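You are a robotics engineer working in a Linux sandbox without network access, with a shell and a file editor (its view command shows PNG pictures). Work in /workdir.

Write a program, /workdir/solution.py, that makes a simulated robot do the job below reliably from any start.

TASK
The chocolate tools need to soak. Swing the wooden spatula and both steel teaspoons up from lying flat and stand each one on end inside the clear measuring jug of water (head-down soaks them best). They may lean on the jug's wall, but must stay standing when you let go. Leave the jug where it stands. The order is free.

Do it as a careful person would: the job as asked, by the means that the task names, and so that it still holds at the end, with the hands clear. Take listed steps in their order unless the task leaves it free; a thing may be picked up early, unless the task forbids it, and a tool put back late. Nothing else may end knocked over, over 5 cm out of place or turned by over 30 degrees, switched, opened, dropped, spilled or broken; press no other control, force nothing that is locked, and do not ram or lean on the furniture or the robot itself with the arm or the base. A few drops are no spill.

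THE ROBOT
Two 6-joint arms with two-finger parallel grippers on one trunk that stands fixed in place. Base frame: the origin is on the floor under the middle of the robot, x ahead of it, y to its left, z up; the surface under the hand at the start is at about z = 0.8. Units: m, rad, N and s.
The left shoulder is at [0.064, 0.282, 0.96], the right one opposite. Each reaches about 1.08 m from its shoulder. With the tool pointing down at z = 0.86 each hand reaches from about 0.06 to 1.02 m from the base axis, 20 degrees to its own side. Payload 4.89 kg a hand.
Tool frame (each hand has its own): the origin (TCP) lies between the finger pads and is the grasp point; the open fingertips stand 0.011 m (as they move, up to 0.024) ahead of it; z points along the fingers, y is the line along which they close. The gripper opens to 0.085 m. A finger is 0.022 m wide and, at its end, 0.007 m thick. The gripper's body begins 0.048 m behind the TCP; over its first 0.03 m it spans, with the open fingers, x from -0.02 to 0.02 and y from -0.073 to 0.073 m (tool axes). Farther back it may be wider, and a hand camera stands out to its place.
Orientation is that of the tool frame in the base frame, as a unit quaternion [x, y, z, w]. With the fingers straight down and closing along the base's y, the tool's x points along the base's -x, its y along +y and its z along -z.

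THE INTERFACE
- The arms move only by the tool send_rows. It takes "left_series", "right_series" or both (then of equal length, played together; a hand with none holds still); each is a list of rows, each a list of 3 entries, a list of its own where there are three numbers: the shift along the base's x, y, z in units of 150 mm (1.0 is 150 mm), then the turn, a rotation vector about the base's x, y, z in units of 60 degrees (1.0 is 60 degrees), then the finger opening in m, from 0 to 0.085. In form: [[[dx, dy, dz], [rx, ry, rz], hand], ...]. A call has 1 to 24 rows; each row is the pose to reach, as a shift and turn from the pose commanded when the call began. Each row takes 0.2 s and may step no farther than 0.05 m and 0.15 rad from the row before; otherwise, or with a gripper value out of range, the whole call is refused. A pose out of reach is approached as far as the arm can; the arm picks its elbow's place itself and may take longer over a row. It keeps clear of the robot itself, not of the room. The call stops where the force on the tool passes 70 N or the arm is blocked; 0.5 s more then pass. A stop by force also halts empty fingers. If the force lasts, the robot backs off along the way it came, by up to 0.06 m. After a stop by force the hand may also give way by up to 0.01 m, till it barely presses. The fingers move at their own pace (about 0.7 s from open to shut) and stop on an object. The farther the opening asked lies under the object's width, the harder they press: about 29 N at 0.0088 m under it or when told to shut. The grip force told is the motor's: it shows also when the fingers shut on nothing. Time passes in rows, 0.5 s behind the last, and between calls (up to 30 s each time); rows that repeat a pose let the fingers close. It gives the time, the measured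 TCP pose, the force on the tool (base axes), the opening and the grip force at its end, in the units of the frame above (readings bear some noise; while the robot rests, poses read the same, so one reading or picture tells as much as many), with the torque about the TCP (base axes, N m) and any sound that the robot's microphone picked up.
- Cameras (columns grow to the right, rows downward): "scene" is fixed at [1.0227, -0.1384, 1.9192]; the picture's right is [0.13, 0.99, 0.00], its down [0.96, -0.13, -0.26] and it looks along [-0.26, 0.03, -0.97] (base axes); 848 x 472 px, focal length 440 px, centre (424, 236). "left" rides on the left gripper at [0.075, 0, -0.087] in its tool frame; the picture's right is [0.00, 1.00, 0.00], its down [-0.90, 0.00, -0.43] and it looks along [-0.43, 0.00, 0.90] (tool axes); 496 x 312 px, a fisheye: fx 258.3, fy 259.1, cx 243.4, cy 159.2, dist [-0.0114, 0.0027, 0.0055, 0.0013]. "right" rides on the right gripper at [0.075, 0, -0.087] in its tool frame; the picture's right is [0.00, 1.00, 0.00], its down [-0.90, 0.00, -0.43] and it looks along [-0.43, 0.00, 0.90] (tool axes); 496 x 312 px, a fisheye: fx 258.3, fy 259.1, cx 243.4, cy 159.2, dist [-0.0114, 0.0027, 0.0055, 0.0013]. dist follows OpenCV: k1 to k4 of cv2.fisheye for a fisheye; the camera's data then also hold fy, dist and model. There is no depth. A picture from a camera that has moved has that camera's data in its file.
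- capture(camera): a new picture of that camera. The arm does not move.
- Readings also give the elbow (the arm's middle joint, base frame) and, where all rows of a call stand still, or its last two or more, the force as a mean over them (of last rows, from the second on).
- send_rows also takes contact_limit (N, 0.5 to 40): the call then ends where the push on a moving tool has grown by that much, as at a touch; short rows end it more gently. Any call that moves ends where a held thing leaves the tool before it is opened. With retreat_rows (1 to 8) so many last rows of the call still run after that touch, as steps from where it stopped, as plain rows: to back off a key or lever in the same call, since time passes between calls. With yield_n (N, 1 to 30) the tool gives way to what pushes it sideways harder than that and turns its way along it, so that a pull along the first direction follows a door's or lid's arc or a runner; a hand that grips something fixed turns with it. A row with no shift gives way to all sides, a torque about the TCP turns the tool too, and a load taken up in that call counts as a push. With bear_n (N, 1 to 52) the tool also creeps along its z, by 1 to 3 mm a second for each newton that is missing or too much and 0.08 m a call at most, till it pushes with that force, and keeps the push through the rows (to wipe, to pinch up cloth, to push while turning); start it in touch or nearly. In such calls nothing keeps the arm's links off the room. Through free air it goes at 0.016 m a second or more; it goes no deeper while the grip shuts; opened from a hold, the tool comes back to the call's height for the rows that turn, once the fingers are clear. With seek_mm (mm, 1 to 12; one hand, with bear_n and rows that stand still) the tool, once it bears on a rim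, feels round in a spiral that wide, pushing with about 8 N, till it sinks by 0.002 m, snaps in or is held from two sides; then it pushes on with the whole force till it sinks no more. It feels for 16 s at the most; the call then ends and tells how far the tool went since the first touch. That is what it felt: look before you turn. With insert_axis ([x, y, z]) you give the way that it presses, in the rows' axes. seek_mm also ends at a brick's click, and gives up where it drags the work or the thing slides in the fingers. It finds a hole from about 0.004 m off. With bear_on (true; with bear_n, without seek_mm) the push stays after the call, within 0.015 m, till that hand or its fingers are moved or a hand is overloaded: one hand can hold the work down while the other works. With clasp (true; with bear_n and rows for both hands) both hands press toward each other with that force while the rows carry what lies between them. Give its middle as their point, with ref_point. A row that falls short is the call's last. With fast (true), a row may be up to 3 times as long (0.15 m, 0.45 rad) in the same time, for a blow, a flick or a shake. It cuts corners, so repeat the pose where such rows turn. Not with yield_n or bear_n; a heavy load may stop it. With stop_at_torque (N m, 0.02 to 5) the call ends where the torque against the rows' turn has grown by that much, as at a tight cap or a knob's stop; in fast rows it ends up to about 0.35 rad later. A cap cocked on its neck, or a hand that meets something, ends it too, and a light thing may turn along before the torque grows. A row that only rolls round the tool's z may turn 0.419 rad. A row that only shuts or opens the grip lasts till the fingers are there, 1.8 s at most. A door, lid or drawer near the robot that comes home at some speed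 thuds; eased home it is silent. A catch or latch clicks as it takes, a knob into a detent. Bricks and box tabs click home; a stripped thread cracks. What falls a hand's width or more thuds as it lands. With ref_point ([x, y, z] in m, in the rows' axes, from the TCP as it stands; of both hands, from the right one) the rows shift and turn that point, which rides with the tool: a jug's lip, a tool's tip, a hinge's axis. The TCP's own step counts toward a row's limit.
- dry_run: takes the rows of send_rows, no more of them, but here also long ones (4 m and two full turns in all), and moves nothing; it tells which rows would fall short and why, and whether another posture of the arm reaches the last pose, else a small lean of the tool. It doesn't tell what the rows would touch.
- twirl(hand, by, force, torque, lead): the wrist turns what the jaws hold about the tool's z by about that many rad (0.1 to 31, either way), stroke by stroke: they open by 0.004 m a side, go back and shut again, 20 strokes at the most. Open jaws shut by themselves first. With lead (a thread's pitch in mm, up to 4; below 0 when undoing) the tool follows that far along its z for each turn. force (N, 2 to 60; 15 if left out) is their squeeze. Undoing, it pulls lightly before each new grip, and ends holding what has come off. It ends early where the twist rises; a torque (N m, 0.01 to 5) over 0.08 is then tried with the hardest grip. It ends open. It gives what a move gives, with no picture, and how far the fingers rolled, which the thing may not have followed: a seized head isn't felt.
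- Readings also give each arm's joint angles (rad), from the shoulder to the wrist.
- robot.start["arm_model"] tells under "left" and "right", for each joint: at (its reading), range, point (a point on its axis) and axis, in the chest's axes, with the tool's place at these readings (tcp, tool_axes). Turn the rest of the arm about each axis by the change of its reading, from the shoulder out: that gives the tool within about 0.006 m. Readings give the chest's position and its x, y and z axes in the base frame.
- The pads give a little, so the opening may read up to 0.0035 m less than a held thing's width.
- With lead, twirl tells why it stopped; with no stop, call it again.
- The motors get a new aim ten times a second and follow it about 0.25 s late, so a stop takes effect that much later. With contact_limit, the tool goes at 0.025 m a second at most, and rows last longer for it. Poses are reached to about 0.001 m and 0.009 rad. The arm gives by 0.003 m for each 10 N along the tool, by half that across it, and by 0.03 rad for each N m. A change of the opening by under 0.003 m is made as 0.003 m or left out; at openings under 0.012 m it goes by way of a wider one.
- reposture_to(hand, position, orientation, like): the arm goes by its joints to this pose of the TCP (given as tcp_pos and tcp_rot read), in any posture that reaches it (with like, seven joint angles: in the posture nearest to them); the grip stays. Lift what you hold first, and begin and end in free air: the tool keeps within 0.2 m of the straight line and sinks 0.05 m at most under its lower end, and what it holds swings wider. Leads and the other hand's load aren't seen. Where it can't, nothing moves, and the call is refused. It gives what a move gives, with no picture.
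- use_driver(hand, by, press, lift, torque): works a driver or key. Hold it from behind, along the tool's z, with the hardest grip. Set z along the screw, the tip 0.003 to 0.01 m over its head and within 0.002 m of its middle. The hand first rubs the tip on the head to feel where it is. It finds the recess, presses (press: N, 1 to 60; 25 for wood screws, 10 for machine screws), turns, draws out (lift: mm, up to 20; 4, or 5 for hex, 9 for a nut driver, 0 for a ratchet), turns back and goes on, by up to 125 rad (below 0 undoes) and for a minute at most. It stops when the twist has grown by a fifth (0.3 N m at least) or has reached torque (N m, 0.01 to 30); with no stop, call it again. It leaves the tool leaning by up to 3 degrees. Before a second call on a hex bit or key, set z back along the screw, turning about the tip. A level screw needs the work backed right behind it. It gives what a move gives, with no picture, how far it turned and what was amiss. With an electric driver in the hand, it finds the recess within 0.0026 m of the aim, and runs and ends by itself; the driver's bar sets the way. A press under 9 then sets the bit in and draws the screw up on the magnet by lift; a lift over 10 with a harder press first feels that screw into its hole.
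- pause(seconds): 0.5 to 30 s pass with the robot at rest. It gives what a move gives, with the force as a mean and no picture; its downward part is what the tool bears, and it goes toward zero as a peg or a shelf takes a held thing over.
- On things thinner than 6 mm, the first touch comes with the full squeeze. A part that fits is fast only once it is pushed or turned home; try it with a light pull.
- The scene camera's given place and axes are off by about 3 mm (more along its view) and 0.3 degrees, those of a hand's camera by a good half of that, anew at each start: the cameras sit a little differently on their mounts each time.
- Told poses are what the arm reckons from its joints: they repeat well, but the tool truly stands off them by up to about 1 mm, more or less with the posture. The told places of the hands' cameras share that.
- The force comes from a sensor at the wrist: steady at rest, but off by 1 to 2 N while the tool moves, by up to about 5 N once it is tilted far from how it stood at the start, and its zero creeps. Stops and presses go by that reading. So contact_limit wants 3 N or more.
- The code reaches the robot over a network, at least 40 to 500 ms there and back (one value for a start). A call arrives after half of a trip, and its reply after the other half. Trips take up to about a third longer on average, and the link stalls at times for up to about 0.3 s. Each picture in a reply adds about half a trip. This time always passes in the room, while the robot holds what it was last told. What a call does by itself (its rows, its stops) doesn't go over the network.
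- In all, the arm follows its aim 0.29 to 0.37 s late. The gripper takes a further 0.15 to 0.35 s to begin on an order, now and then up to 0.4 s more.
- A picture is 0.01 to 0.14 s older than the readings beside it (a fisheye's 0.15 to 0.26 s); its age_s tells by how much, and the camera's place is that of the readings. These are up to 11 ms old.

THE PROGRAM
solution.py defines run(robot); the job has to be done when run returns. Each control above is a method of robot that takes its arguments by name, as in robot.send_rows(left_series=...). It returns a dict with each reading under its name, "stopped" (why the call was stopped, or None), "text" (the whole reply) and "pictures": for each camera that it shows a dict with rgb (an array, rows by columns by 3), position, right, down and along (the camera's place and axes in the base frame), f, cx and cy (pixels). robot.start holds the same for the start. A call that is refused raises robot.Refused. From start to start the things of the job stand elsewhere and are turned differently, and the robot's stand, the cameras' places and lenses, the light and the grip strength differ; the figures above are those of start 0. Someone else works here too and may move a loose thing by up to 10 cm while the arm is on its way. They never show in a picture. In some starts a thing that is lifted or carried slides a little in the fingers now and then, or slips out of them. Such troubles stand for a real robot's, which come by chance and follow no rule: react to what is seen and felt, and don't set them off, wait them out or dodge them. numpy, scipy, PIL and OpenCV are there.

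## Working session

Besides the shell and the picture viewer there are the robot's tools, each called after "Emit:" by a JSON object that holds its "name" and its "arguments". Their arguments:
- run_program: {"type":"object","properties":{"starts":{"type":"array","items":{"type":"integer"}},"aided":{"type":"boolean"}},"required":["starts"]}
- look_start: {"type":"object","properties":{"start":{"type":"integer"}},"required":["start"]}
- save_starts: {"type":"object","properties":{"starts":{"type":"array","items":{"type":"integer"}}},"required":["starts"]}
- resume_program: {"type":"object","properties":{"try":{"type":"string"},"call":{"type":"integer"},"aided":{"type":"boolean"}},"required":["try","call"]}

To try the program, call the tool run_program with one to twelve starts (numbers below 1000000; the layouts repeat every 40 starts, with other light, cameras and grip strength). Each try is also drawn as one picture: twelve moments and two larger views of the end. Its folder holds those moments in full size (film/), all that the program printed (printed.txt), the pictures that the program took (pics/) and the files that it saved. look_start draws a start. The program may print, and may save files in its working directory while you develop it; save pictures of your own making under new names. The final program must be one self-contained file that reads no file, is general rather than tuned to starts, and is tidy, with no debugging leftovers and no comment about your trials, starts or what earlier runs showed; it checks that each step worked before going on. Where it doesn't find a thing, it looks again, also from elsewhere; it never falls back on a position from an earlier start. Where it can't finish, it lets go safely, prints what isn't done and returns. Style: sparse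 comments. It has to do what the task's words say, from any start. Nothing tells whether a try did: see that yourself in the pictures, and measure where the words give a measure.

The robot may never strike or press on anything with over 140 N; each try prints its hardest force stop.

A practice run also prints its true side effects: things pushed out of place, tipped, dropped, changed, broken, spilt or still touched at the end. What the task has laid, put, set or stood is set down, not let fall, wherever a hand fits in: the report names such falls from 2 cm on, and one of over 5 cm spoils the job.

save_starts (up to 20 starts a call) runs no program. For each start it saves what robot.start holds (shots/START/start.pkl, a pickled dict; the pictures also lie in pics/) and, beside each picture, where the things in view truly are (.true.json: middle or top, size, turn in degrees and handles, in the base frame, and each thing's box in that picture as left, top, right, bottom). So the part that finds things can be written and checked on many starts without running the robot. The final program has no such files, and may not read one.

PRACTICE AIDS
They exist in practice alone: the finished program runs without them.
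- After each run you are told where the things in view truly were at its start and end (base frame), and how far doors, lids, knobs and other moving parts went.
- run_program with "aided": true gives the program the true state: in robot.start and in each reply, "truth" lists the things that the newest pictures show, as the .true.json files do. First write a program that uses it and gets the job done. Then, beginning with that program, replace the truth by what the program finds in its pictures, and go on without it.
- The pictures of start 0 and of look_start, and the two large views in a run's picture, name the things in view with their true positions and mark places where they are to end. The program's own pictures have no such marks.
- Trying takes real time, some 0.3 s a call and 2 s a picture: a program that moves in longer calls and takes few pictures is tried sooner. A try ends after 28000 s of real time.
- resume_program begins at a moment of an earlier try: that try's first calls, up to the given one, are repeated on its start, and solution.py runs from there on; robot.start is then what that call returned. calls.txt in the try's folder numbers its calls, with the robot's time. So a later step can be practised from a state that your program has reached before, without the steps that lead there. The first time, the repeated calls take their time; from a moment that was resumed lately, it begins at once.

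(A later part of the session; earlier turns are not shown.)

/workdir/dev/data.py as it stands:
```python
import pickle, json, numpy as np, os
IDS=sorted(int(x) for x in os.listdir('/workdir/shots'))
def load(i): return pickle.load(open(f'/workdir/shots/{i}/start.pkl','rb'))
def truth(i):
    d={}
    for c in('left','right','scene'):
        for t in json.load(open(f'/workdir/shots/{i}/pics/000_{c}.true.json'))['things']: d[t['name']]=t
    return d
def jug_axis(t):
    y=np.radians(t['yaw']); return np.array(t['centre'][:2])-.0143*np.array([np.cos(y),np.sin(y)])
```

Emit:
{"name": "run_program", "arguments": {"starts": [249,81,83,168,139,127,97,240], "aided": true}}

```text
start 249: the program ran to its end; ended at 393 s after 247 calls; force stops 0; side effects: none; picture: runs/031_start249/film.png
truly, at the start (base frame, m): stirring spoon middle [1.031, 0.115, 0.807], turned 173.0 degrees; measuring jug middle [0.79, -0.107, 0.872], turned -49.0 degrees; teaspoon middle [0.963, -0.218, 0.807], turned -131.0 degrees; wooden spatula middle [0.727, 0.245, 0.806], turned -69.0 degrees
truly, at the end (base frame, m): stirring spoon middle [0.816, -0.086, 0.872], turned -164.0 degrees; measuring jug middle [0.79, -0.107, 0.872], turned -49.0 degrees; teaspoon middle [0.779, -0.133, 0.872], turned 85.0 degrees; wooden spatula middle [0.731, -0.077, 0.951], turned -18.0 degrees
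235 Trying again: the teaspoon has rolled in the fingers
393 The spatula and both teaspoons stand in the jug.

start 81: the program ran to its end; ended at 4625 s after 3637 calls; force stops 0; side effects: measuring jug tipped; spilled 297 ml or g; measuring jug was pushed out of place; something was spilt; picture: runs/031_start81/film.png
truly, at the start (base frame, m): stirring spoon middle [1.082, 0.175, 0.807], turned -124.0 degrees; measuring jug middle [0.775, 0.019, 0.872], turned -139.0 degrees; teaspoon middle [0.942, -0.148, 0.807], turned 146.0 degrees; wooden spatula middle [0.746, 0.299, 0.806], turned -23.0 degrees
truly, at the end (base frame, m): stirring spoon middle [0.761, 0.147, 0.807], turned 19.0 degrees; measuring jug middle [0.781, 0.003, 0.848], turned -129.0 degrees; teaspoon middle [0.783, 0.022, 0.81], turned -38.0 degrees; wooden spatula middle [0.746, 0.299, 0.806], turned -23.0 degrees
23 Trying again: the jug is nowhere to be seen
992 Trying again: the jug is nowhere to be seen
1060 Trying again: the jug is nowhere to be seen
1139 Trying again: the jug is nowhere to be seen
1205 Trying again: the jug is nowhere to be seen
1268 Trying again: the jug is nowhere to be seen
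1333 Trying again: the jug is nowhere to be seen
1414 Trying again: the jug is nowhere to be seen
1496 Trying again: the jug is nowhere to be seen
1562 Trying again: the jug is nowhere to be seen
1628 Trying again: the jug is nowhere to be seen
1727 Trying again: the jug is nowhere to be seen
1809 Trying again: the jug is nowhere to be seen
1891 Trying again: the jug is nowhere to be seen
1955 Trying again: the jug is nowhere to be seen
2032 Trying again: the jug is nowhere to be seen
2111 Trying again: the jug is nowhere to be seen
2192 Trying again: the jug is nowhere to be seen
2274 Trying again: the jug is nowhere to be seen
2351 Trying again: the jug is nowhere to be seen
2412 Trying again: the jug is nowhere to be seen
2479 Trying again: the jug is nowhere to be seen
2560 Trying again: the jug is nowhere to be seen
2628 Trying again: the jug is nowhere to be seen
2696 Trying again: the jug is nowhere to be seen
2798 Trying again: the jug is nowhere to be seen
2867 Trying again: the jug is nowhere to be seen
2939 Trying again: the jug is nowhere to be seen
3012 Trying again: the jug is nowhere to be seen
3078 Trying again: the jug is nowhere to be seen
3158 Trying again: the jug is nowhere to be seen
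3226 Trying again: the jug is nowhere to be seen
3308 Trying again: the jug is nowhere to be seen
3390 Trying again: the jug is nowhere to be seen
3474 Trying again: the jug is nowhere to be seen
3558 Trying again: the jug is nowhere to be seen
3625 Trying again: the jug is nowhere to be seen
3706 Trying again: the jug is nowhere to be seen
3788 Trying again: the jug is nowhere to be seen
3867 Trying again: the jug is nowhere to be seen
3950 Trying again: the jug is nowhere to be seen
4018 Trying again: the jug is nowhere to be seen
4086 Trying again: the jug is nowhere to be seen
4148 Trying again: the jug is nowhere to be seen
4232 Trying again: the jug is nowhere to be seen
4299 Trying again: the jug is nowhere to be seen
4367 Trying again: the jug is nowhere to be seen
4452 Trying again: the jug is nowhere to be seen
4536 Trying again: the jug is nowhere to be seen
4620 Trying again: the jug is nowhere to be seen
4624 Not seen standing in the jug: teaspoon, spatula

start 83: the program ran to its end; ended at 532 s after 267 calls; force stops 0; side effects: none; picture: runs/031_start83/film.png
truly, at the start (base frame, m): stirring spoon middle [0.85, 0.317, 0.807], turned -54.0 degrees; measuring jug middle [0.746, -0.274, 0.872], turned 82.0 degrees; teaspoon middle [1.05, -0.157, 0.807], turned -33.0 degrees; wooden spatula middle [0.622, 0.422, 0.806], turned -86.0 degrees
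truly, at the end (base frame, m): stirring spoon middle [0.781, -0.287, 0.872], turned 169.0 degrees; measuring jug middle [0.746, -0.274, 0.872], turned 82.0 degrees; teaspoon middle [0.725, -0.256, 0.873], turned -56.0 degrees; wooden spatula middle [0.716, -0.33, 0.942], turned 61.0 degrees
truly, parts that move: ink pad lid turns from 0 (shut) to 178 (open) degrees: 178 at the start, 178 to 178 on the way, 178 at the end
51 Trying again: missed the teaspoon
109 Trying again: the fingers did not meet the table
531 The spatula and both teaspoons stand in the jug.

start 168: the program ran to its end; ended at 284 s after 190 calls; force stops 0; side effects: none; picture: runs/031_start168/film.png
truly, at the start (base frame, m): stirring spoon middle [1.059, 0.123, 0.807], turned 32.0 degrees; measuring jug middle [0.717, -0.144, 0.872], turned -18.0 degrees; teaspoon middle [1.055, -0.235, 0.807], turned 171.0 degrees; wooden spatula middle [0.812, 0.171, 0.806], turned -109.0 degrees
truly, at the end (base frame, m): stirring spoon middle [0.692, -0.175, 0.872], turned 77.0 degrees; measuring jug middle [0.717, -0.144, 0.872], turned -18.0 degrees; teaspoon middle [0.739, -0.136, 0.872], turned -171.0 degrees; wooden spatula middle [0.676, -0.095, 0.95], turned -59.0 degrees
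284 The spatula and both teaspoons stand in the jug.

start 139: the program ran to its end; ended at 407 s after 227 calls; force stops 0; side effects: none; picture: runs/031_start139/film.png
truly, at the start (base frame, m): stirring spoon middle [0.883, 0.166, 0.807], turned 175.0 degrees; measuring jug middle [0.731, -0.095, 0.872], turned -124.0 degrees; teaspoon middle [1.052, -0.113, 0.807], turned 176.0 degrees; wooden spatula middle [0.731, 0.353, 0.806], turned 1.0 degrees
truly, at the end (base frame, m): stirring spoon middle [0.732, -0.115, 0.87], turned 80.0 degrees; measuring jug middle [0.731, -0.095, 0.872], turned -124.0 degrees; teaspoon middle [0.774, -0.074, 0.872], turned -171.0 degrees; wooden spatula middle [0.7, -0.05, 0.951], turned -41.0 degrees
48 Trying again: the left hand did not arrive (stopped in row 3 (left hand): the held thing left the tool; the commanded pose is now the measured one)
92 Trying again: the left hand did not arrive (stopped in row 3 (left hand): the held thing left the tool; the commanded pose is now the measured one)
406 The spatula and both teaspoons stand in the jug.

start 127: the program ran to its end; ended at 384 s after 248 calls; force stops 0; side effects: none; picture: runs/031_start127/film.png
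truly, at the start (base frame, m): stirring spoon middle [0.932, 0.118, 0.807], turned 15.0 degrees; measuring jug middle [0.732, -0.101, 0.872], turned 89.0 degrees; teaspoon middle [0.902, -0.216, 0.807], turned -12.0 degrees; wooden spatula middle [0.676, 0.17, 0.806], turned -54.0 degrees
truly, at the end (base frame, m): stirring spoon middle [0.764, -0.131, 0.872], turned 154.0 degrees; measuring jug middle [0.732, -0.101, 0.872], turned 89.0 degrees; teaspoon middle [0.732, -0.082, 0.87], turned -91.0 degrees; wooden spatula middle [0.687, -0.14, 0.951], turned 27.0 degrees
155 Trying again: the right hand did not arrive (stopped in row 3 (right hand): the held thing left the tool; the commanded pose is now the measured one)
190 Trying again: the right hand did not arrive (stopped in row 6 (right hand): the held thing left the tool; the commanded pose is now the measured one)
285 Trying again: the left hand did not arrive (stopped in row 3 (left hand): the held thing left the tool; the commanded pose is now the measured one)
318 Trying again: the left hand did not arrive (stopped in row 3 (left hand): the held thing left the tool; the commanded pose is now the measured one)
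384 The spatula and both teaspoons stand in the jug.

start 97: the program ran to its end; ended at 394 s after 261 calls; force stops 0; side effects: none; picture: runs/031_start97/film.png
truly, at the start (base frame, m): stirring spoon middle [1.032, 0.199, 0.807], turned 3.0 degrees; measuring jug middle [0.729, -0.281, 0.872], turned 88.0 degrees; teaspoon middle [0.96, -0.191, 0.807], turned -95.0 degrees; wooden spatula middle [0.741, 0.293, 0.806], turned -171.0 degrees
truly, at the end (base frame, m): stirring spoon middle [0.764, -0.295, 0.872], turned 175.0 degrees; measuring jug middle [0.729, -0.281, 0.872], turned 88.0 degrees; teaspoon middle [0.709, -0.266, 0.872], turned -75.0 degrees; wooden spatula middle [0.695, -0.335, 0.95], turned 50.0 degrees
41 Trying again: the left hand did not arrive (stopped in row 3 (left hand): the held thing left the tool; the commanded pose is now the measured one)
185 Trying again: the right hand did not arrive (stopped in row 3 (right hand): the held thing left the tool; the commanded pose is now the measured one)
285 Trying again: the left hand did not arrive (stopped in row 3 (left hand): the held thing left the tool; the commanded pose is now the measured one)
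394 The spatula and both teaspoons stand in the jug.

start 240: the program ran to its end; ended at 635 s after 420 calls; force stops 0; side effects: none; picture: runs/031_start240/film.png
truly, at the start (base frame, m): stirring spoon middle [1.002, 0.149, 0.807], turned -149.0 degrees; measuring jug middle [0.713, -0.133, 0.872], turned 130.0 degrees; teaspoon middle [1.075, -0.215, 0.807], turned 5.0 degrees; wooden spatula middle [0.738, 0.145, 0.806], turned -145.0 degrees
truly, at the end (base frame, m): stirring spoon middle [0.758, -0.148, 0.872], turned 159.0 degrees; measuring jug middle [0.713, -0.133, 0.872], turned 130.0 degrees; teaspoon middle [0.709, -0.111, 0.872], turned -75.0 degrees; wooden spatula middle [0.691, -0.184, 0.951], turned 51.0 degrees
183 Trying again: the teaspoon has rolled in the fingers
239 Trying again: the right hand did not arrive (stopped in row 12 (right hand): the held thing left the tool; the commanded pose is now the measured one)
272 Trying again: the teaspoon has rolled in the fingers
314 Trying again: the right hand did not arrive (stopped in row 3 (right hand): the held thing left the tool; the commanded pose is now the measured one)
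414 Trying again: the left hand did not arrive (stopped in row 21 (left hand): the held thing left the tool; the commanded pose is now the measured one)
449 Trying again: the right hand did not arrive (stopped in row 3 (right hand): the held thing left the tool; the commanded pose is now the measured one)
490 Trying again: the right hand did not arrive (stopped in row 13 (right hand): the held thing left the tool; the commanded pose is now the measured one)
527 Trying again: the left hand did not arrive (stopped in row 4 (left hand): the held thing left the tool; the commanded pose is now the measured one)
562 Trying again: the right hand did not arrive (stopped in row 3 (right hand): the held thing left the tool; the commanded pose is now the measured one)
635 The spatula and both teaspoons stand in the jug.
```

```bash
cd /workdir/dev; awk '$1<1000' ../runs/031_start81/log.txt | grep -n "PIC\|PRINT\|PLAN\|FIND_JUG\|SOUND\|STAND" | cut -c1-260 | head -120
```

```text
1:   1.1 PIC 1 scene survey L[1.082, 0.175, 0.807] y-124 t0 z[0.8, 0.814] J[0.775, 0.019, 0.872] y-139 t0 z[0.8, 0.945] R[0.942, -0.148, 0.807] y146 t0 z[0.8, 0.814] W[0.746, 0.299, 0.806] y-23 t0 z[0.8, 0.811]
2:   1.1 FIND_JUG jug(0.794 0.029 y222 s0.73) 0.1s
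5:   9.9 PIC 2 left survey/find_jug/look_at_jug L[1.082, 0.175, 0.807] y-124 t0 z[0.8, 0.814] J[0.775, 0.019, 0.872] y-139 t0 z[0.8, 0.945] R[0.942, -0.148, 0.807] y146 t0 z[0.8, 0.814] W[0.746, 0.299, 0.806] y-23 t0 z[0.8, 0.811]
6:   9.9 FIND_JUG jug(0.785 0.028 y264 s0.44) 0.1s
10:   9.9 PLAN [Grip(right u-0.012 tilt-15 rev0 skew10 c0.40), teaspoon(0.788 -0.200 y120 s1.00)] 1.2s
13:  27.9 PIC 3 right take/hover_over L[1.082, 0.175, 0.807] y-124 t0 z[0.8, 0.814] J[0.775, 0.019, 0.872] y-139 t0 z[0.8, 0.945] R[0.942, -0.148, 0.807] y146 t0 z[0.8, 0.814] W[0.746, 0.299, 0.806] y-23 t0 z[0.8, 0.811]
29:  58.0 PLAN [Grip(right u-0.033 tilt56 rev0 skew0 c0.00), None] 0.0s
31:  62.8 PIC 4 right take/hover_over L[1.082, 0.175, 0.807] y-124 t0 z[0.8, 0.814] J[0.775, 0.019, 0.872] y-139 t0 z[0.8, 0.945] R[0.8, -0.198, 0.807] y96 t18 z[0.796, 0.819] W[0.746, 0.299, 0.806] y-23 t0 z[0.8, 0.811]
34:  62.8 PLAN [Grip(right u-0.033 tilt56 rev0 skew0 c0.00), None] 0.0s
36:  68.5 PIC 5 right take/hover_over L[1.082, 0.175, 0.807] y-124 t0 z[0.8, 0.814] J[0.775, 0.019, 0.872] y-139 t0 z[0.8, 0.945] R[0.8, -0.198, 0.807] y96 t18 z[0.796, 0.819] W[0.746, 0.299, 0.806] y-23 t0 z[0.8, 0.811]
46:  83.2 STAND stand(side0 [0.8037 0.0282 0.9238] z[ 0.47 -0.   -0.88] c0.05) 0.0s
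48:  88.8 PIC 6 right put_in/look_at_jug L[1.082, 0.175, 0.807] y-124 t0 z[0.8, 0.814] J[0.775, 0.019, 0.872] y-139 t0 z[0.8, 0.945] R[0.749, -0.053, 1.042] y-175 t67 z[0.973, 1.11] W[0.746, 0.299, 0.806] y-23 t0 z[0.8, 0.811]
49:  88.8 FIND_JUG jug(0.784 0.027 y246 s0.43) 0.1s
51:  88.8 STAND stand(side0 [0.8024 0.0266 0.9253] z[ 0.47 -0.   -0.88] c0.05) 0.0s
55: 102.5 PIC 7 right put_in/lower L[1.082, 0.175, 0.807] y-124 t0 z[0.8, 0.814] J[0.775, 0.019, 0.872] y-139 t0 z[0.8, 0.945] R[0.812, 0.026, 0.88] y-162 t85 z[0.809, 0.951] W[0.746, 0.299, 0.806] y-23 t0 z[0.8, 0.811]
61: 112.6 PIC 8 right put_in/let_go/look_at_jug L[1.082, 0.175, 0.807] y-124 t0 z[0.8, 0.814] J[0.775, 0.019, 0.872] y-139 t0 z[0.8, 0.945] R[0.822, 0.026, 0.872] y-170 t80 z[0.801, 0.943] W[0.746, 0.299, 0.806] y-23 t0 z[0.8, 0.811]
62: 112.6 FIND_JUG jug(0.783 0.028 y261 s0.42) 0.1s
63: 112.6 FIND_STANDING [-0.073, 0.867] 0.0s
65: 118.9 PIC 9 scene survey L[1.082, 0.175, 0.807] y-124 t0 z[0.8, 0.814] J[0.775, 0.019, 0.872] y-139 t0 z[0.8, 0.945] R[0.822, 0.026, 0.872] y-170 t80 z[0.801, 0.943] W[0.746, 0.299, 0.806] y-23 t0 z[0.8, 0.811]
66: 118.9 FIND_JUG jug(0.793 0.029 y222 s0.70) 0.1s
70: 118.9 PLAN [Hook(left u0.046 tilt48 rev0 skew96 c0.35) beside 0.000, teaspoon(1.045 0.199 y-125 s1.00)] 1.6s
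71: 118.9 PLAN [Hook(left u0.046 tilt48 rev0 skew96 c0.35) beside 0.000, teaspoon(1.045 0.199 y-125 s1.00)] 1.6s
73: 136.1 PIC 10 left take/hover_over L[1.082, 0.175, 0.807] y-124 t0 z[0.8, 0.814] J[0.775, 0.019, 0.872] y-139 t0 z[0.8, 0.945] R[0.822, 0.026, 0.872] y-170 t80 z[0.801, 0.943] W[0.746, 0.299, 0.806] y-23 t0 z[0.8, 0.811]
84: 160.7 PIC 11 scene survey L[1.04, 0.202, 0.807] y-126 t13 z[0.797, 0.818] J[0.775, 0.019, 0.872] y-139 t0 z[0.8, 0.945] R[0.822, 0.026, 0.872] y-170 t80 z[0.801, 0.943] W[0.746, 0.299, 0.806] y-23 t0 z[0.8, 0.811]
85: 160.7 FIND_JUG jug(0.793 0.029 y222 s0.71) 0.1s
89: 160.7 PLAN [Grip(left u0.003 tilt-40 rev0 skew-30 c1.33), teaspoon(0.718 0.440 y280 s1.00)] 2.3s
90: 160.7 PLAN [Grip(left u0.003 tilt-40 rev0 skew-30 c1.33), teaspoon(0.718 0.440 y280 s1.00)] 2.3s
92: 179.9 PIC 12 left take/hover_over L[1.04, 0.202, 0.807] y-126 t13 z[0.797, 0.818] J[0.775, 0.019, 0.872] y-139 t0 z[0.8, 0.945] R[0.822, 0.026, 0.872] y-170 t80 z[0.801, 0.943] W[0.746, 0.299, 0.806] y-23 t0 z[0.8, 0.811]
96: 187.1 PIC 13 left take/hover_over/overlook L[1.04, 0.202, 0.807] y-126 t13 z[0.797, 0.818] J[0.775, 0.019, 0.872] y-139 t0 z[0.8, 0.945] R[0.822, 0.026, 0.872] y-170 t80 z[0.801, 0.943] W[0.746, 0.299, 0.806] y-23 t0 z[0.8, 0.811]
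99: 187.1 PLAN [Grip(left u0.003 tilt-32 rev0 skew-30 c1.08), teaspoon(0.753 0.400 y320 s1.00)] 1.6s
101: 195.4 PIC 14 left take/hover_over L[1.04, 0.202, 0.807] y-126 t13 z[0.797, 0.818] J[0.775, 0.019, 0.872] y-139 t0 z[0.8, 0.945] R[0.822, 0.026, 0.872] y-170 t80 z[0.801, 0.943] W[0.746, 0.299, 0.806] y-23 t0 z[0.8, 0.811]
105: 201.4 PIC 15 left take/hover_over/overlook L[1.04, 0.202, 0.807] y-126 t13 z[0.797, 0.818] J[0.775, 0.019, 0.872] y-139 t0 z[0.8, 0.945] R[0.822, 0.026, 0.872] y-170 t80 z[0.801, 0.943] W[0.746, 0.299, 0.806] y-23 t0 z[0.8, 0.811]
108: 201.4 PLAN [Grip(left u0.003 tilt32 rev1 skew-30 c1.49), teaspoon(0.753 0.160 y20 s1.00)] 2.3s
110: 213.9 PIC 16 left take/hover_over L[1.04, 0.202, 0.807] y-126 t13 z[0.797, 0.818] J[0.775, 0.019, 0.872] y-139 t0 z[0.8, 0.945] R[0.822, 0.026, 0.872] y-170 t80 z[0.801, 0.943] W[0.746, 0.299, 0.806] y-23 t0 z[0.8, 0.811]
129: 250.4 PLAN [Grip(left u-0.033 tilt51 rev0 skew0 c0.04), None] 0.0s
132: 261.8 PIC 17 left take/hover_over L[0.749, 0.166, 0.807] y43 t13 z[0.797, 0.818] J[0.775, 0.019, 0.872] y-139 t0 z[0.8, 0.945] R[0.822, 0.026, 0.872] y-170 t80 z[0.801, 0.943] W[0.746, 0.299, 0.806] y-23 t0 z[0.8, 0.811]
135: 261.8 PLAN [Grip(right u-0.033 tilt56 rev0 skew0 c0.76), None] 0.0s
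139: 279.9 PIC 18 right take/hover_over L[0.749, 0.166, 0.807] y43 t13 z[0.797, 0.818] J[0.794, 0.028, 0.888] y-136 t32 z[0.787, 0.989] R[0.821, 0.071, 0.869] y-107 t66 z[0.801, 0.937] W[0.746, 0.299, 0.806] y-23 t0 z[0.8, 0.811]
149: 295.4 STAND stand(side100 [0.7802 0.0461 0.9238] z[-0.08  0.46 -0.88] c0.23) 0.0s
152: 306.7 PIC 19 right put_in/look_at_jug L[0.732, -0.044, 1.041] y-64 t66 z[0.973, 1.109] J[0.784, 0.022, 0.857] y-113 t86 z[0.777, 0.937] R[0.781, 0.038, 0.81] y-16 t18 z[0.798, 0.822] W[0.746, 0.299, 0.806] y-23 t0 z[0.8, 0.811]
153: 306.7 FIND_JUG jug(0.736 -0.012 y351 s0.12) 0.1s
155: 310.3 PIC 20 right put_in/look_at_jug L[0.76, -0.057, 1.041] y-44 t66 z[0.973, 1.109] J[0.784, 0.022, 0.857] y-113 t86 z[0.777, 0.937] R[0.781, 0.038, 0.81] y-16 t18 z[0.798, 0.822] W[0.746, 0.299, 0.806] y-23 t0 z[0.8, 0.811]
156: 310.3 FIND_JUG jug(0.608 -0.092 y48 s0.14) 0.1s
158: 315.0 PIC 21 right put_in/look_at_jug L[0.699, 0.006, 1.042] y-104 t66 z[0.974, 1.11] J[0.784, 0.022, 0.857] y-113 t86 z[0.777, 0.937] R[0.781, 0.038, 0.81] y-16 t18 z[0.798, 0.822] W[0.746, 0.299, 0.806] y-23 t0 z[0.8, 0.811]
159: 315.0 FIND_JUG jug(0.593 0.003 y57 s0.13) 0.1s
161: 318.3 PIC 22 right put_in/look_at_jug L[0.71, -0.022, 1.041] y-85 t66 z[0.973, 1.109] J[0.784, 0.022, 0.857] y-113 t86 z[0.777, 0.937] R[0.781, 0.038, 0.81] y-16 t18 z[0.798, 0.822] W[0.746, 0.299, 0.806] y-23 t0 z[0.8, 0.811]
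162: 318.3 FIND_JUG jug(0.749 -0.006 y129 s0.17) 0.1s
163: 318.3 PRINT Trying again: the jug is not where it seemed
173: 348.3 PIC 23 scene survey L[0.761, 0.147, 0.807] y19 t0 z[0.8, 0.814] J[0.781, 0.003, 0.848] y-129 t86 z[0.751, 0.946] R[0.784, 0.022, 0.81] y-38 t11 z[0.8, 0.82] W[0.746, 0.299, 0.806] y-23 t0 z[0.8, 0.811]
174: 348.3 FIND_JUG jug(0.811 0.002 y108 s0.28) 0.1s
176: 355.0 PIC 24 left survey/find_jug/look_at_jug L[0.761, 0.147, 0.807] y19 t0 z[0.8, 0.814] J[0.781, 0.003, 0.848] y-129 t86 z[0.751, 0.946] R[0.783, 0.022, 0.81] y-38 t11 z[0.8, 0.82] W[0.746, 0.299, 0.806] y-23 t0 z[0.8, 0.811]
177: 355.0 FIND_JUG jug(0.748 0.033 y339 s0.16) 0.1s
179: 358.6 PIC 25 left survey/find_jug/look_at_jug L[0.761, 0.147, 0.807] y19 t0 z[0.8, 0.814] J[0.781, 0.003, 0.848] y-129 t86 z[0.751, 0.946] R[0.783, 0.022, 0.81] y-38 t11 z[0.8, 0.82] W[0.746, 0.299, 0.806] y-23 t0 z[0.8, 0.811]
180: 358.6 FIND_JUG jug(0.745 0.003 y78 s0.16) 0.2s
182: 362.1 PIC 26 left survey/find_jug/look_at_jug L[0.761, 0.147, 0.807] y19 t0 z[0.8, 0.814] J[0.781, 0.003, 0.848] y-129 t86 z[0.751, 0.946] R[0.783, 0.022, 0.81] y-38 t11 z[0.8, 0.82] W[0.746, 0.299, 0.806] y-23 t0 z[0.8, 0.811]
183: 362.1 FIND_JUG jug(0.761 0.048 y336 s0.13) 0.1s
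185: 366.2 PIC 27 left survey/find_jug/look_at_jug L[0.761, 0.147, 0.807] y19 t0 z[0.8, 0.814] J[0.781, 0.003, 0.848] y-129 t86 z[0.751, 0.946] R[0.783, 0.022, 0.81] y-38 t11 z[0.8, 0.82] W[0.746, 0.299, 0.806] y-23 t0 z[0.8, 0.811]
186: 366.2 FIND_JUG jug(0.749 0.033 y339 s0.17) 0.1s
189: 375.5 PIC 28 right survey/find_jug/sweep/overlook L[0.761, 0.147, 0.807] y19 t0 z[0.8, 0.814] J[0.781, 0.003, 0.848] y-129 t86 z[0.751, 0.946] R[0.783, 0.022, 0.81] y-38 t11 z[0.8, 0.82] W[0.746, 0.299, 0.806] y-23 t0 z[0.8, 0.811]
190: 375.5 FIND_JUG jug(0.578 -0.220 y282 s0.11) 0.1s
193: 384.4 PIC 29 left survey/find_jug/sweep/overlook L[0.761, 0.147, 0.807] y19 t0 z[0.8, 0.814] J[0.781, 0.003, 0.848] y-129 t86 z[0.751, 0.946] R[0.783, 0.022, 0.81] y-38 t11 z[0.8, 0.82] W[0.746, 0.299, 0.806] y-23 t0 z[0.8, 0.811]
194: 384.4 FIND_JUG jug(0.741 0.038 y336 s0.13) 0.1s
196: 388.7 PIC 30 left survey/find_jug/sweep/overlook L[0.761, 0.147, 0.807] y19 t0 z[0.8, 0.814] J[0.781, 0.003, 0.848] y-129 t86 z[0.751, 0.946] R[0.783, 0.022, 0.81] y-38 t11 z[0.8, 0.82] W[0.746, 0.299, 0.806] y-23 t0 z[0.8, 0.811]
197: 388.7 FIND_JUG jug(0.947 0.340 y114 s0.21) 0.1s
200: 397.6 PIC 31 right survey/find_jug/sweep/overlook L[0.761, 0.147, 0.807] y19 t0 z[0.8, 0.814] J[0.781, 0.003, 0.848] y-129 t86 z[0.751, 0.946] R[0.783, 0.022, 0.81] y-38 t11 z[0.8, 0.82] W[0.746, 0.299, 0.806] y-23 t0 z[0.8, 0.811]
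201: 397.6 FIND_JUG jug(0.781 -0.071 y288 s0.10) 0.2s
204: 408.1 PIC 32 left survey/find_jug/sweep/overlook L[0.761, 0.147, 0.807] y19 t0 z[0.8, 0.814] J[0.781, 0.003, 0.848] y-129 t86 z[0.751, 0.946] R[0.783, 0.022, 0.81] y-38 t11 z[0.8, 0.82] W[0.746, 0.299, 0.806] y-23 t0 z[0.8, 0.811]
205: 408.1 FIND_JUG jug(0.948 0.031 y147 s0.17) 0.2s
207: 412.4 PIC 33 left survey/find_jug/sweep/overlook L[0.761, 0.147, 0.807] y19 t0 z[0.8, 0.814] J[0.781, 0.003, 0.848] y-129 t86 z[0.751, 0.946] R[0.783, 0.022, 0.81] y-38 t11 z[0.8, 0.82] W[0.746, 0.299, 0.806] y-23 t0 z[0.8, 0.811]
208: 412.4 FIND_JUG jug(0.937 0.340 y90 s0.23) 0.1s
210: 416.3 PIC 34 left survey/find_jug/look_at_jug L[0.761, 0.147, 0.807] y19 t0 z[0.8, 0.814] J[0.781, 0.003, 0.848] y-129 t86 z[0.751, 0.946] R[0.783, 0.022, 0.81] y-38 t11 z[0.8, 0.82] W[0.746, 0.299, 0.806] y-23 t0 z[0.8, 0.811]
211: 416.3 FIND_JUG jug(1.022 0.334 y261 s0.20) 0.1s
213: 419.9 PIC 35 left survey/find_jug/look_at_jug L[0.761, 0.147, 0.807] y19 t0 z[0.8, 0.814] J[0.781, 0.003, 0.848] y-129 t86 z[0.751, 0.946] R[0.783, 0.022, 0.81] y-38 t11 z[0.8, 0.82] W[0.746, 0.299, 0.806] y-23 t0 z[0.8, 0.811]
214: 419.9 FIND_JUG jug(0.934 0.343 y75 s0.21) 0.1s
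216: 423.3 PIC 36 left survey/find_jug/look_at_jug L[0.761, 0.147, 0.807] y19 t0 z[0.8, 0.814] J[0.781, 0.003, 0.848] y-129 t86 z[0.751, 0.946] R[0.783, 0.022, 0.81] y-38 t11 z[0.8, 0.82] W[0.746, 0.299, 0.806] y-23 t0 z[0.8, 0.811]
217: 423.3 FIND_JUG jug(1.025 0.332 y144 s0.18) 0.1s
219: 427.4 PIC 37 left survey/find_jug/look_at_jug L[0.761, 0.147, 0.807] y19 t0 z[0.8, 0.814] J[0.781, 0.003, 0.848] y-129 t86 z[0.751, 0.946] R[0.783, 0.022, 0.81] y-38 t11 z[0.8, 0.82] W[0.746, 0.299, 0.806] y-23 t0 z[0.8, 0.811]
220: 427.4 FIND_JUG jug(1.022 0.334 y258 s0.19) 0.1s
221: 427.4 PRINT Trying again: the jug is nowhere to be seen
223: 432.8 PIC 38 scene survey L[0.761, 0.147, 0.807] y19 t0 z[0.8, 0.814] J[0.781, 0.003, 0.848] y-129 t86 z[0.751, 0.946] R[0.783, 0.022, 0.81] y-38 t11 z[0.8, 0.82] W[0.746, 0.299, 0.806] y-23 t0 z[0.8, 0.811]
224: 432.8 FIND_JUG jug(0.818 -0.001 y111 s0.27) 0.1s
226: 439.5 PIC 39 right survey/find_jug/look_at_jug L[0.761, 0.147, 0.807] y19 t0 z[0.8, 0.814] J[0.781, 0.003, 0.848] y-129 t86 z[0.751, 0.946] R[0.783, 0.022, 0.81] y-38 t11 z[0.8, 0.82] W[0.746, 0.299, 0.806] y-23 t0 z[0.8, 0.811]
227: 439.5 FIND_JUG jug(0.756 0.026 y330 s0.15) 0.1s
229: 443.0 PIC 40 right survey/find_jug/look_at_jug L[0.761, 0.147, 0.807] y19 t0 z[0.8, 0.814] J[0.781, 0.003, 0.848] y-129 t86 z[0.751, 0.946] R[0.783, 0.022, 0.81] y-38 t11 z[0.8, 0.82] W[0.746, 0.299, 0.806] y-23 t0 z[0.8, 0.811]
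230: 443.0 FIND_JUG jug(0.744 -0.017 y78 s0.17) 0.1s
232: 446.2 PIC 41 right survey/find_jug/look_at_jug L[0.761, 0.147, 0.807] y19 t0 z[0.8, 0.814] J[0.781, 0.003, 0.848] y-129 t86 z[0.751, 0.946] R[0.783, 0.022, 0.81] y-38 t11 z[0.8, 0.82] W[0.746, 0.299, 0.806] y-23 t0 z[0.8, 0.811]
233: 446.2 FIND_JUG jug(0.735 -0.022 y78 s0.15) 0.1s
235: 449.7 PIC 42 right survey/find_jug/look_at_jug L[0.761, 0.147, 0.807] y19 t0 z[0.8, 0.814] J[0.781, 0.003, 0.848] y-129 t86 z[0.751, 0.946] R[0.783, 0.022, 0.81] y-38 t11 z[0.8, 0.82] W[0.746, 0.299, 0.806] y-23 t0 z[0.8, 0.811]
236: 449.7 FIND_JUG jug(0.758 0.026 y327 s0.15) 0.1s
238: 454.3 PIC 43 right survey/find_jug/sweep/overlook L[0.761, 0.147, 0.807] y19 t0 z[0.8, 0.814] J[0.781, 0.003, 0.848] y-129 t86 z[0.751, 0.946] R[0.783, 0.022, 0.81] y-38 t11 z[0.8, 0.82] W[0.746, 0.299, 0.806] y-23 t0 z[0.8, 0.811]
239: 454.3 FIND_JUG jug(0.575 -0.217 y285 s0.11) 0.1s
242: 463.1 PIC 44 left survey/find_jug/sweep/overlook L[0.761, 0.147, 0.807] y19 t0 z[0.8, 0.814] J[0.781, 0.003, 0.848] y-129 t86 z[0.751, 0.946] R[0.783, 0.022, 0.81] y-38 t11 z[0.8, 0.82] W[0.746, 0.299, 0.806] y-23 t0 z[0.8, 0.811]
243: 463.1 FIND_JUG jug(0.740 0.037 y339 s0.14) 0.1s
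245: 467.5 PIC 45 left survey/find_jug/sweep/overlook L[0.761, 0.147, 0.807] y19 t0 z[0.8, 0.814] J[0.781, 0.003, 0.848] y-129 t86 z[0.751, 0.946] R[0.783, 0.022, 0.81] y-38 t11 z[0.8, 0.82] W[0.746, 0.299, 0.806] y-23 t0 z[0.8, 0.811]
246: 467.5 FIND_JUG jug(0.946 0.340 y135 s0.21) 0.1s
249: 476.4 PIC 46 right survey/find_jug/sweep/overlook L[0.761, 0.147, 0.807] y19 t0 z[0.8, 0.814] J[0.781, 0.003, 0.848] y-129 t86 z[0.751, 0.946] R[0.783, 0.022, 0.81] y-38 t11 z[0.8, 0.82] W[0.746, 0.299, 0.806] y-23 t0 z[0.8, 0.811]
250: 476.4 FIND_JUG jug(0.944 -0.070 y213 s0.09) 0.1s
253: 486.7 PIC 47 left survey/find_jug/sweep/overlook L[0.761, 0.147, 0.807] y19 t0 z[0.8, 0.814] J[0.781, 0.003, 0.848] y-129 t86 z[0.751, 0.946] R[0.783, 0.022, 0.81] y-38 t11 z[0.8, 0.82] W[0.746, 0.299, 0.806] y-23 t0 z[0.8, 0.811]
254: 486.7 FIND_JUG jug(0.948 0.031 y15 s0.17) 0.1s
256: 491.9 PIC 48 left survey/find_jug/sweep/overlook L[0.761, 0.147, 0.807] y19 t0 z[0.8, 0.814] J[0.781, 0.003, 0.848] y-129 t86 z[0.751, 0.946] R[0.783, 0.022, 0.81] y-38 t11 z[0.8, 0.82] W[0.746, 0.299, 0.806] y-23 t0 z[0.8, 0.811]
257: 491.9 FIND_JUG jug(0.938 0.348 y90 s0.22) 0.1s
258: 491.9 PRINT Trying again: the jug is nowhere to be seen
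260: 496.8 PIC 49 scene survey L[0.761, 0.147, 0.807] y19 t0 z[0.8, 0.814] J[0.781, 0.003, 0.848] y-129 t86 z[0.751, 0.946] R[0.783, 0.022, 0.81] y-38 t11 z[0.8, 0.82] W[0.746, 0.299, 0.806] y-23 t0 z[0.8, 0.811]
261: 496.8 FIND_JUG jug(0.813 -0.000 y108 s0.28) 0.1s
263: 503.4 PIC 50 right survey/find_jug/look_at_jug L[0.761, 0.147, 0.807] y19 t0 z[0.8, 0.814] J[0.781, 0.003, 0.848] y-129 t86 z[0.751, 0.946] R[0.783, 0.022, 0.81] y-38 t11 z[0.8, 0.82] W[0.746, 0.299, 0.806] y-23 t0 z[0.8, 0.811]
264: 503.4 FIND_JUG jug(0.739 -0.007 y75 s0.16) 0.1s
266: 507.9 PIC 51 right survey/find_jug/look_at_jug L[0.761, 0.147, 0.807] y19 t0 z[0.8, 0.814] J[0.781, 0.003, 0.848] y-129 t86 z[0.751, 0.946] R[0.783, 0.022, 0.81] y-38 t11 z[0.8, 0.82] W[0.746, 0.299, 0.806] y-23 t0 z[0.8, 0.811]
267: 507.9 FIND_JUG jug(0.742 -0.016 y78 s0.15) 0.1s
269: 511.1 PIC 52 right survey/find_jug/look_at_jug L[0.761, 0.147, 0.807] y19 t0 z[0.8, 0.814] J[0.781, 0.003, 0.848] y-129 t86 z[0.751, 0.946] R[0.783, 0.022, 0.81] y-38 t11 z[0.8, 0.82] W[0.746, 0.299, 0.806] y-23 t0 z[0.8, 0.811]
270: 511.1 FIND_JUG jug(0.738 -0.022 y78 s0.16) 0.1s
272: 514.6 PIC 53 right survey/find_jug/look_at_jug L[0.761, 0.147, 0.807] y19 t0 z[0.8, 0.814] J[0.781, 0.003, 0.848] y-129 t86 z[0.751, 0.946] R[0.783, 0.022, 0.81] y-38 t11 z[0.8, 0.82] W[0.746, 0.299, 0.806] y-23 t0 z[0.8, 0.811]
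273: 514.6 FIND_JUG jug(0.739 -0.008 y75 s0.16) 0.1s
275: 519.1 PIC 54 right survey/find_jug/sweep/overlook L[0.761, 0.147, 0.807] y19 t0 z[0.8, 0.814] J[0.781, 0.003, 0.848] y-129 t86 z[0.751, 0.946] R[0.783, 0.022, 0.81] y-38 t11 z[0.8, 0.82] W[0.746, 0.299, 0.806] y-23 t0 z[0.8, 0.811]
276: 519.1 FIND_JUG jug(0.577 -0.182 y282 s0.11) 0.1s
279: 529.1 PIC 55 left survey/find_jug/sweep/overlook L[0.761, 0.147, 0.807] y19 t0 z[0.8, 0.814] J[0.781, 0.003, 0.848] y-129 t86 z[0.751, 0.946] R[0.783, 0.022, 0.81] y-38 t11 z[0.8, 0.82] W[0.746, 0.299, 0.806] y-23 t0 z[0.8, 0.811]
280: 529.1 FIND_JUG jug(0.740 0.038 y339 s0.13) 0.1s
282: 534.2 PIC 56 left survey/find_jug/sweep/overlook L[0.761, 0.147, 0.807] y19 t0 z[0.8, 0.814] J[0.781, 0.003, 0.848] y-129 t86 z[0.751, 0.946] R[0.783, 0.022, 0.81] y-38 t11 z[0.8, 0.82] W[0.746, 0.299, 0.806] y-23 t0 z[0.8, 0.811]
283: 534.2 FIND_JUG jug(0.947 0.341 y0 s0.20) 0.1s
286: 542.3 PIC 57 right survey/find_jug/sweep/overlook L[0.761, 0.147, 0.807] y19 t0 z[0.8, 0.814] J[0.781, 0.003, 0.848] y-129 t86 z[0.751, 0.946] R[0.783, 0.022, 0.81] y-38 t11 z[0.8, 0.82] W[0.746, 0.299, 0.806] y-23 t0 z[0.8, 0.811]
287: 542.3 FIND_JUG jug(0.781 -0.071 y288 s0.10) 0.1s
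```

View /workdir/runs/031_start81/film.png

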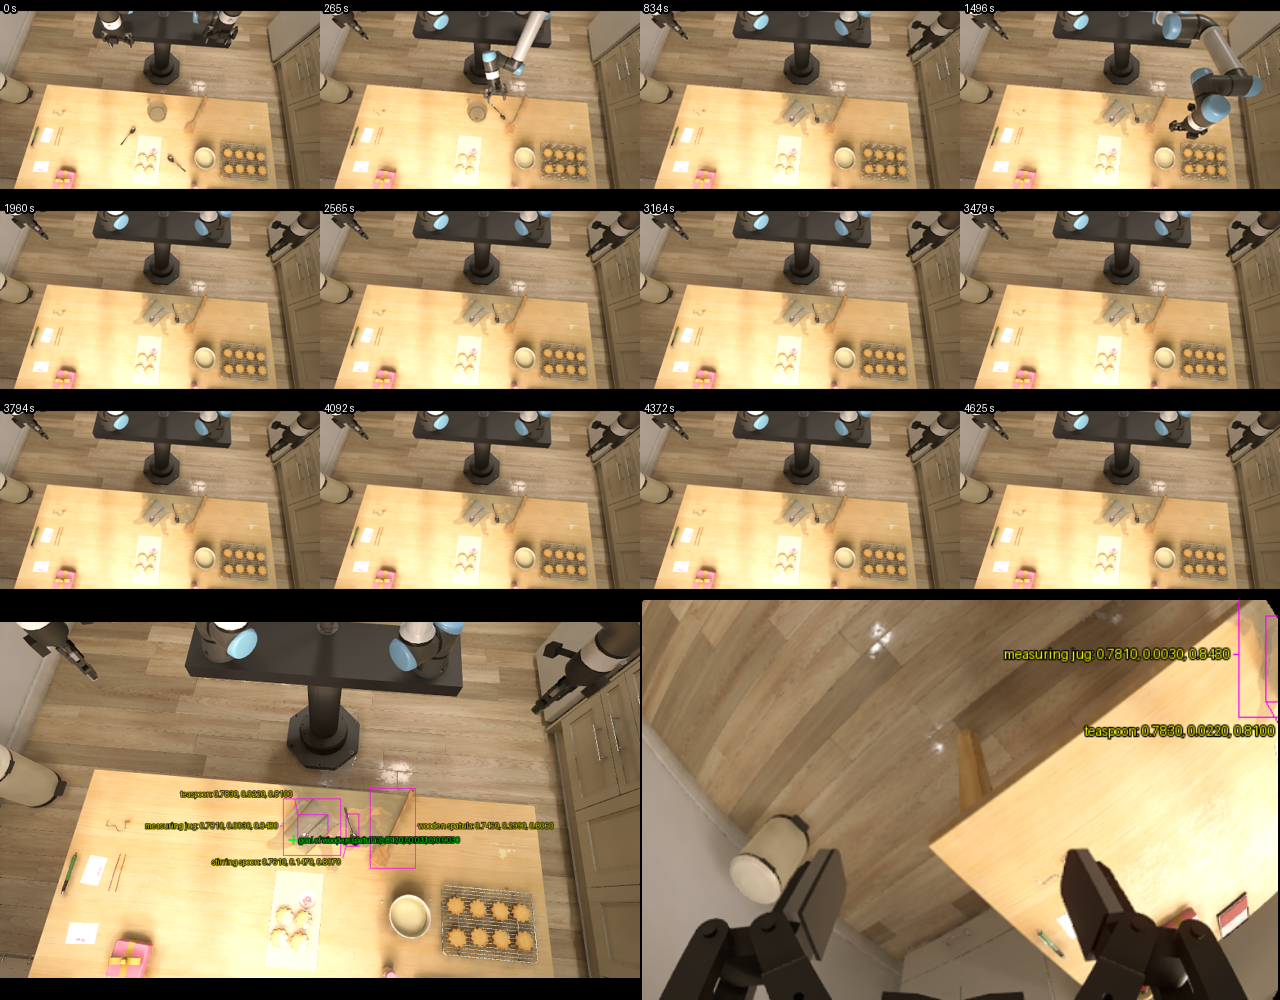

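```bash
cd /workdir/dev; sed -n 120,152p ../runs/031_start81/log.txt | cut -c1-300; grep -n "" ../runs/031_start81/calls.txt | awk -F' ' '{print}' | sed -n 1,5p; grep -n " 26[0-9]\.\| 27[0-9]\.\| 28[0-9]\." ../runs/031_start81/calls.txt | cut -c1-200; ls ../runs/031_start81 | grep -v "^c[0-9]"; ls ../runs/031_start81/film
```

```text
 230.6   rows take/pick_up l 3 [1.0351, 0.1991, 0.8563] gap 0.0032 F [0.8, -0.4, 1.8]  
 232.2   rows take/pick_up l 3 [1.0355, 0.199, 0.9268] gap 0.0032 F [0.5, -0.6, 1.9]  
 238.1   rows take/lay_down/go l 24 [0.8082, 0.1688, 0.9637] gap 0.0032 F [-0.1, 0.2, -0.5]  
 240.3   rows take/lay_down/go l 6 [0.7596, 0.1624, 0.9265] gap 0.0032 F [-0.1, 0.3, -1.7]  
 241.9   rows take/lay_down l 3 [0.7598, 0.1625, 0.8563] gap 0.0032 F [-0.4, -0.1, -1.1]  
 246.3   rows take/lay_down/set_down l 18 [0.7595, 0.1621, 0.8267] gap 0.0032 F [-0.7, 0.0, -0.4] TOUCH 
 247.4   rows take/lay_down/set_down l 1 [0.7591, 0.1623, 0.8277] gap 0.0032 F [-0.6, -0.2, -1.0]  
 249.1   rows take/lay_down/set_down l 1 [0.7592, 0.1623, 0.8277] gap 0.034 F [-0.5, -0.5, -0.8]  
 250.4   rows take/lay_down/set_down l 2 [0.7591, 0.162, 0.8676] gap 0.034 F [-1.0, 0.5, -1.6]  
 250.4 PLAN [Grip(left u-0.033 tilt51 rev0 skew0 c0.04), None] 0.0s
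 256.3   rows take/hover_over/go l 24 [0.7045, 0.1609, 1.0785] gap 0.0851 F [0.2, 0.0, 1.4]  
 260.7   rows take/hover_over/go l 17 [0.7104, 0.1452, 0.9235] gap 0.0851 F [0.4, -0.3, 3.6]  
 261.8 PIC 17 left take/hover_over L[0.749, 0.166, 0.807] y43 t13 z[0.797, 0.818] J[0.775, 0.019, 0.872] y-139 t0 z[0.8, 0.945] R[0.822, 0.026, 0.872] y-170 t80 z[0.801, 0.943] W[0.746, 0.299, 0.806] y-23 t0 z[0.8, 0.811]
 261.8 FIND_TOOLS [teaspoon(0.750 0.167 y44 s0.80), teaspoon(0.662 0.326 y-25 s0.47), teaspoon(0.724 0.300 y-26 s0.47), teaspoon(0.756 0.285 y-30 s0.43)] 2.6s
 261.8 SPOT_AGAIN teaspoon(0.750 0.167 y44 s0.80) 2.6s
 261.8 PLAN [Grip(right u-0.033 tilt56 rev0 skew0 c0.76), None] 0.0s
 270.5   rows take/hover_over/go/park l 24 [0.5346, 0.4959, 1.1222] gap 0.0851 F [0.2, -0.6, 0.4]  
 273.1   rows take/hover_over/go/park l 8 [0.4844, 0.5996, 1.1801] gap 0.0851 F [0.2, -0.2, 0.4]  
 278.8   rows take/hover_over/go r 23 [0.7131, 0.1373, 0.93] gap 0.0841 F [-3.9, 4.0, 8.5]  
 279.9 PIC 18 right take/hover_over L[0.749, 0.166, 0.807] y43 t13 z[0.797, 0.818] J[0.794, 0.028, 0.888] y-136 t32 z[0.787, 0.989] R[0.821, 0.071, 0.869] y-107 t66 z[0.801, 0.937] W[0.746, 0.299, 0.806] y-23 t0 z[0.8, 0.811]
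 279.9 FIND_TOOLS [teaspoon(0.749 0.166 y44 s0.77), teaspoon(0.701 0.308 y163 s0.46), teaspoon(0.722 0.299 y163 s0.44), teaspoon(0.755 0.284 y-31 s0.42)] 2.5s
 279.9 SPOT_AGAIN teaspoon(0.749 0.166 y44 s0.77) 2.5s
 284.2   rows take/pick_up r 2 [0.7169, 0.1312, 0.8692] gap 0.0295 F [0.0, 1.5, -0.5]  
 285.2   rows take/pick_up r 1 [0.7156, 0.133, 0.849] gap 0.0301 F [0.4, 0.7, 1.1]  
 289.5   rows take/pick_up r 18 [0.7153, 0.1333, 0.8226] gap 0.0301 F [0.9, 1.4, 1.2] TOUCH 
 290.5   rows take/pick_up r 1 [0.7153, 0.1333, 0.8226] gap 0.0301 F [0.8, 1.0, 1.0]  
 292.2   rows take/pick_up r 1 [0.7152, 0.1333, 0.823] gap 0.0079 F [0.9, 1.1, 1.9]  
 293.8   rows take/pick_up r 3 [0.715, 0.1333, 0.853] gap 0.0079 F [0.8, 0.8, -0.9]  
 295.4   rows take/pick_up r 3 [0.7153, 0.1335, 0.9224] gap 0.0079 F [0.8, 1.0, -0.4]  
 295.4 STAND stand(side100 [0.7802 0.0461 0.9238] z[-0.08  0.46 -0.88] c0.23) 0.0s
 301.2   rows put_in/look_at_jug/go r 24 [0.7243, 0.0331, 1.07] gap 0.0079 F [0.2, 0.9, -0.8]  
 305.6   rows put_in/look_at_jug/go r 17 [0.7287, -0.0386, 1.0906] gap 0.0079 F [-0.1, 0.5, -0.1]  
 306.7 PIC 19 right put_in/look_at_jug L[0.732, -0.044, 1.041] y-64 t66 z[0.973, 1.109] J[0.784, 0.022, 0.857] y-113 t86 z[0.777, 0.937] R[0.781, 0.038, 0.81] y-16 t18 z[0.798, 0.822] W[0.746, 0.299, 0.806] y-23 t0 z[0.8, 0.811]
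1:1 1.1 s pause
2:2 1.2 s capture
3:3 2.3 s dry_run
4:4 5.5 s send_rows
5:5 5.7 s dry_run
149:149 260.7 s send_rows
150:150 261.8 s pause
151:151 262.0 s capture
152:152 264.9 s dry_run
153:153 270.5 s send_rows
154:154 270.7 s dry_run
155:155 273.1 s send_rows
156:156 273.3 s dry_run
157:157 278.8 s send_rows
158:158 279.9 s pause
159:159 280.1 s capture
160:160 282.9 s dry_run
161:161 284.2 s send_rows
162:162 285.2 s send_rows
163:163 285.4 s dry_run
164:164 289.5 s send_rows
calls.txt
film
film.png
log.txt
pics
printed.txt
solution.py
00_0s.png
01_265s.png
02_834s.png
03_1496s.png
04_1960s.png
05_2565s.png
06_3164s.png
07_3479s.png
08_3794s.png
09_4092s.png
10_4372s.png
11_4625s.png
```

```bash
cd /workdir/dev; cat lib.py; ls ../runs/031_start81/pics | head -30; python - <<'E'
import pickle
from PIL import Image
import numpy as np
ims=[pickle.load(open('/workdir/runs/031_start81/c%03d.pkl'%i,'rb'))['picture']['rgb'] for i in (17,18)]
Image.fromarray(np.hstack(ims)).resize((1488,468)).save('z.png')
E
```

```text
from data import *
import glob, types
for f in sorted(glob.glob('/workdir/dev/src/[a-y]_*.py')): exec(compile(open(f).read(),f,'exec'))
def truth_things(T):
    t=T['measuring jug']; jug=Jug(np.array([*jug_axis(t),TABLE]),np.radians(t['yaw']))
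    return jug,[Lying(SPOON if 'spoon' in n else SPATULA,np.array([*T[n]['centre'][:2],TABLE]),np.radians(T[n]['yaw'])) for n in ('teaspoon','stirring spoon','wooden spatula')]
def offline(i):
    st=load(i); rob=types.SimpleNamespace(start=st); rd=dict(st); arms=[Arm(rob,s,rd) for s in('left','right')]
    v=TopView({**st['pictures']['scene'],'hidden':np.zeros(st['pictures']['scene']['rgb'].shape[:2],bool)},(.36,-.7),(1.3,.75),.002); jug,tools=truth_things(truth(i))
    return arms,v,jug,tools

def hid(d):
    rob=types.SimpleNamespace(start=d['start']); return {**d['picture'],'hidden':np.any([silhouette(d['picture'],*Arm(rob,s,d['readings']).balls()) for s in('left','right')],0)}
000_left.json
000_left.png
000_right.json
000_right.png
000_scene.json
000_scene.png
002_scene.json
002_scene.png
009_left.json
009_left.png
017_right.json
017_right.png
047_right.json
047_right.png
052_right.json
052_right.png
071_right.json
071_right.png
080_right.json
080_right.png
092_right.json
092_right.png
097_scene.json
097_scene.png
1003_left.json
1003_left.png
1009_right.json
1009_right.png
1015_left.json
1015_left.png
```

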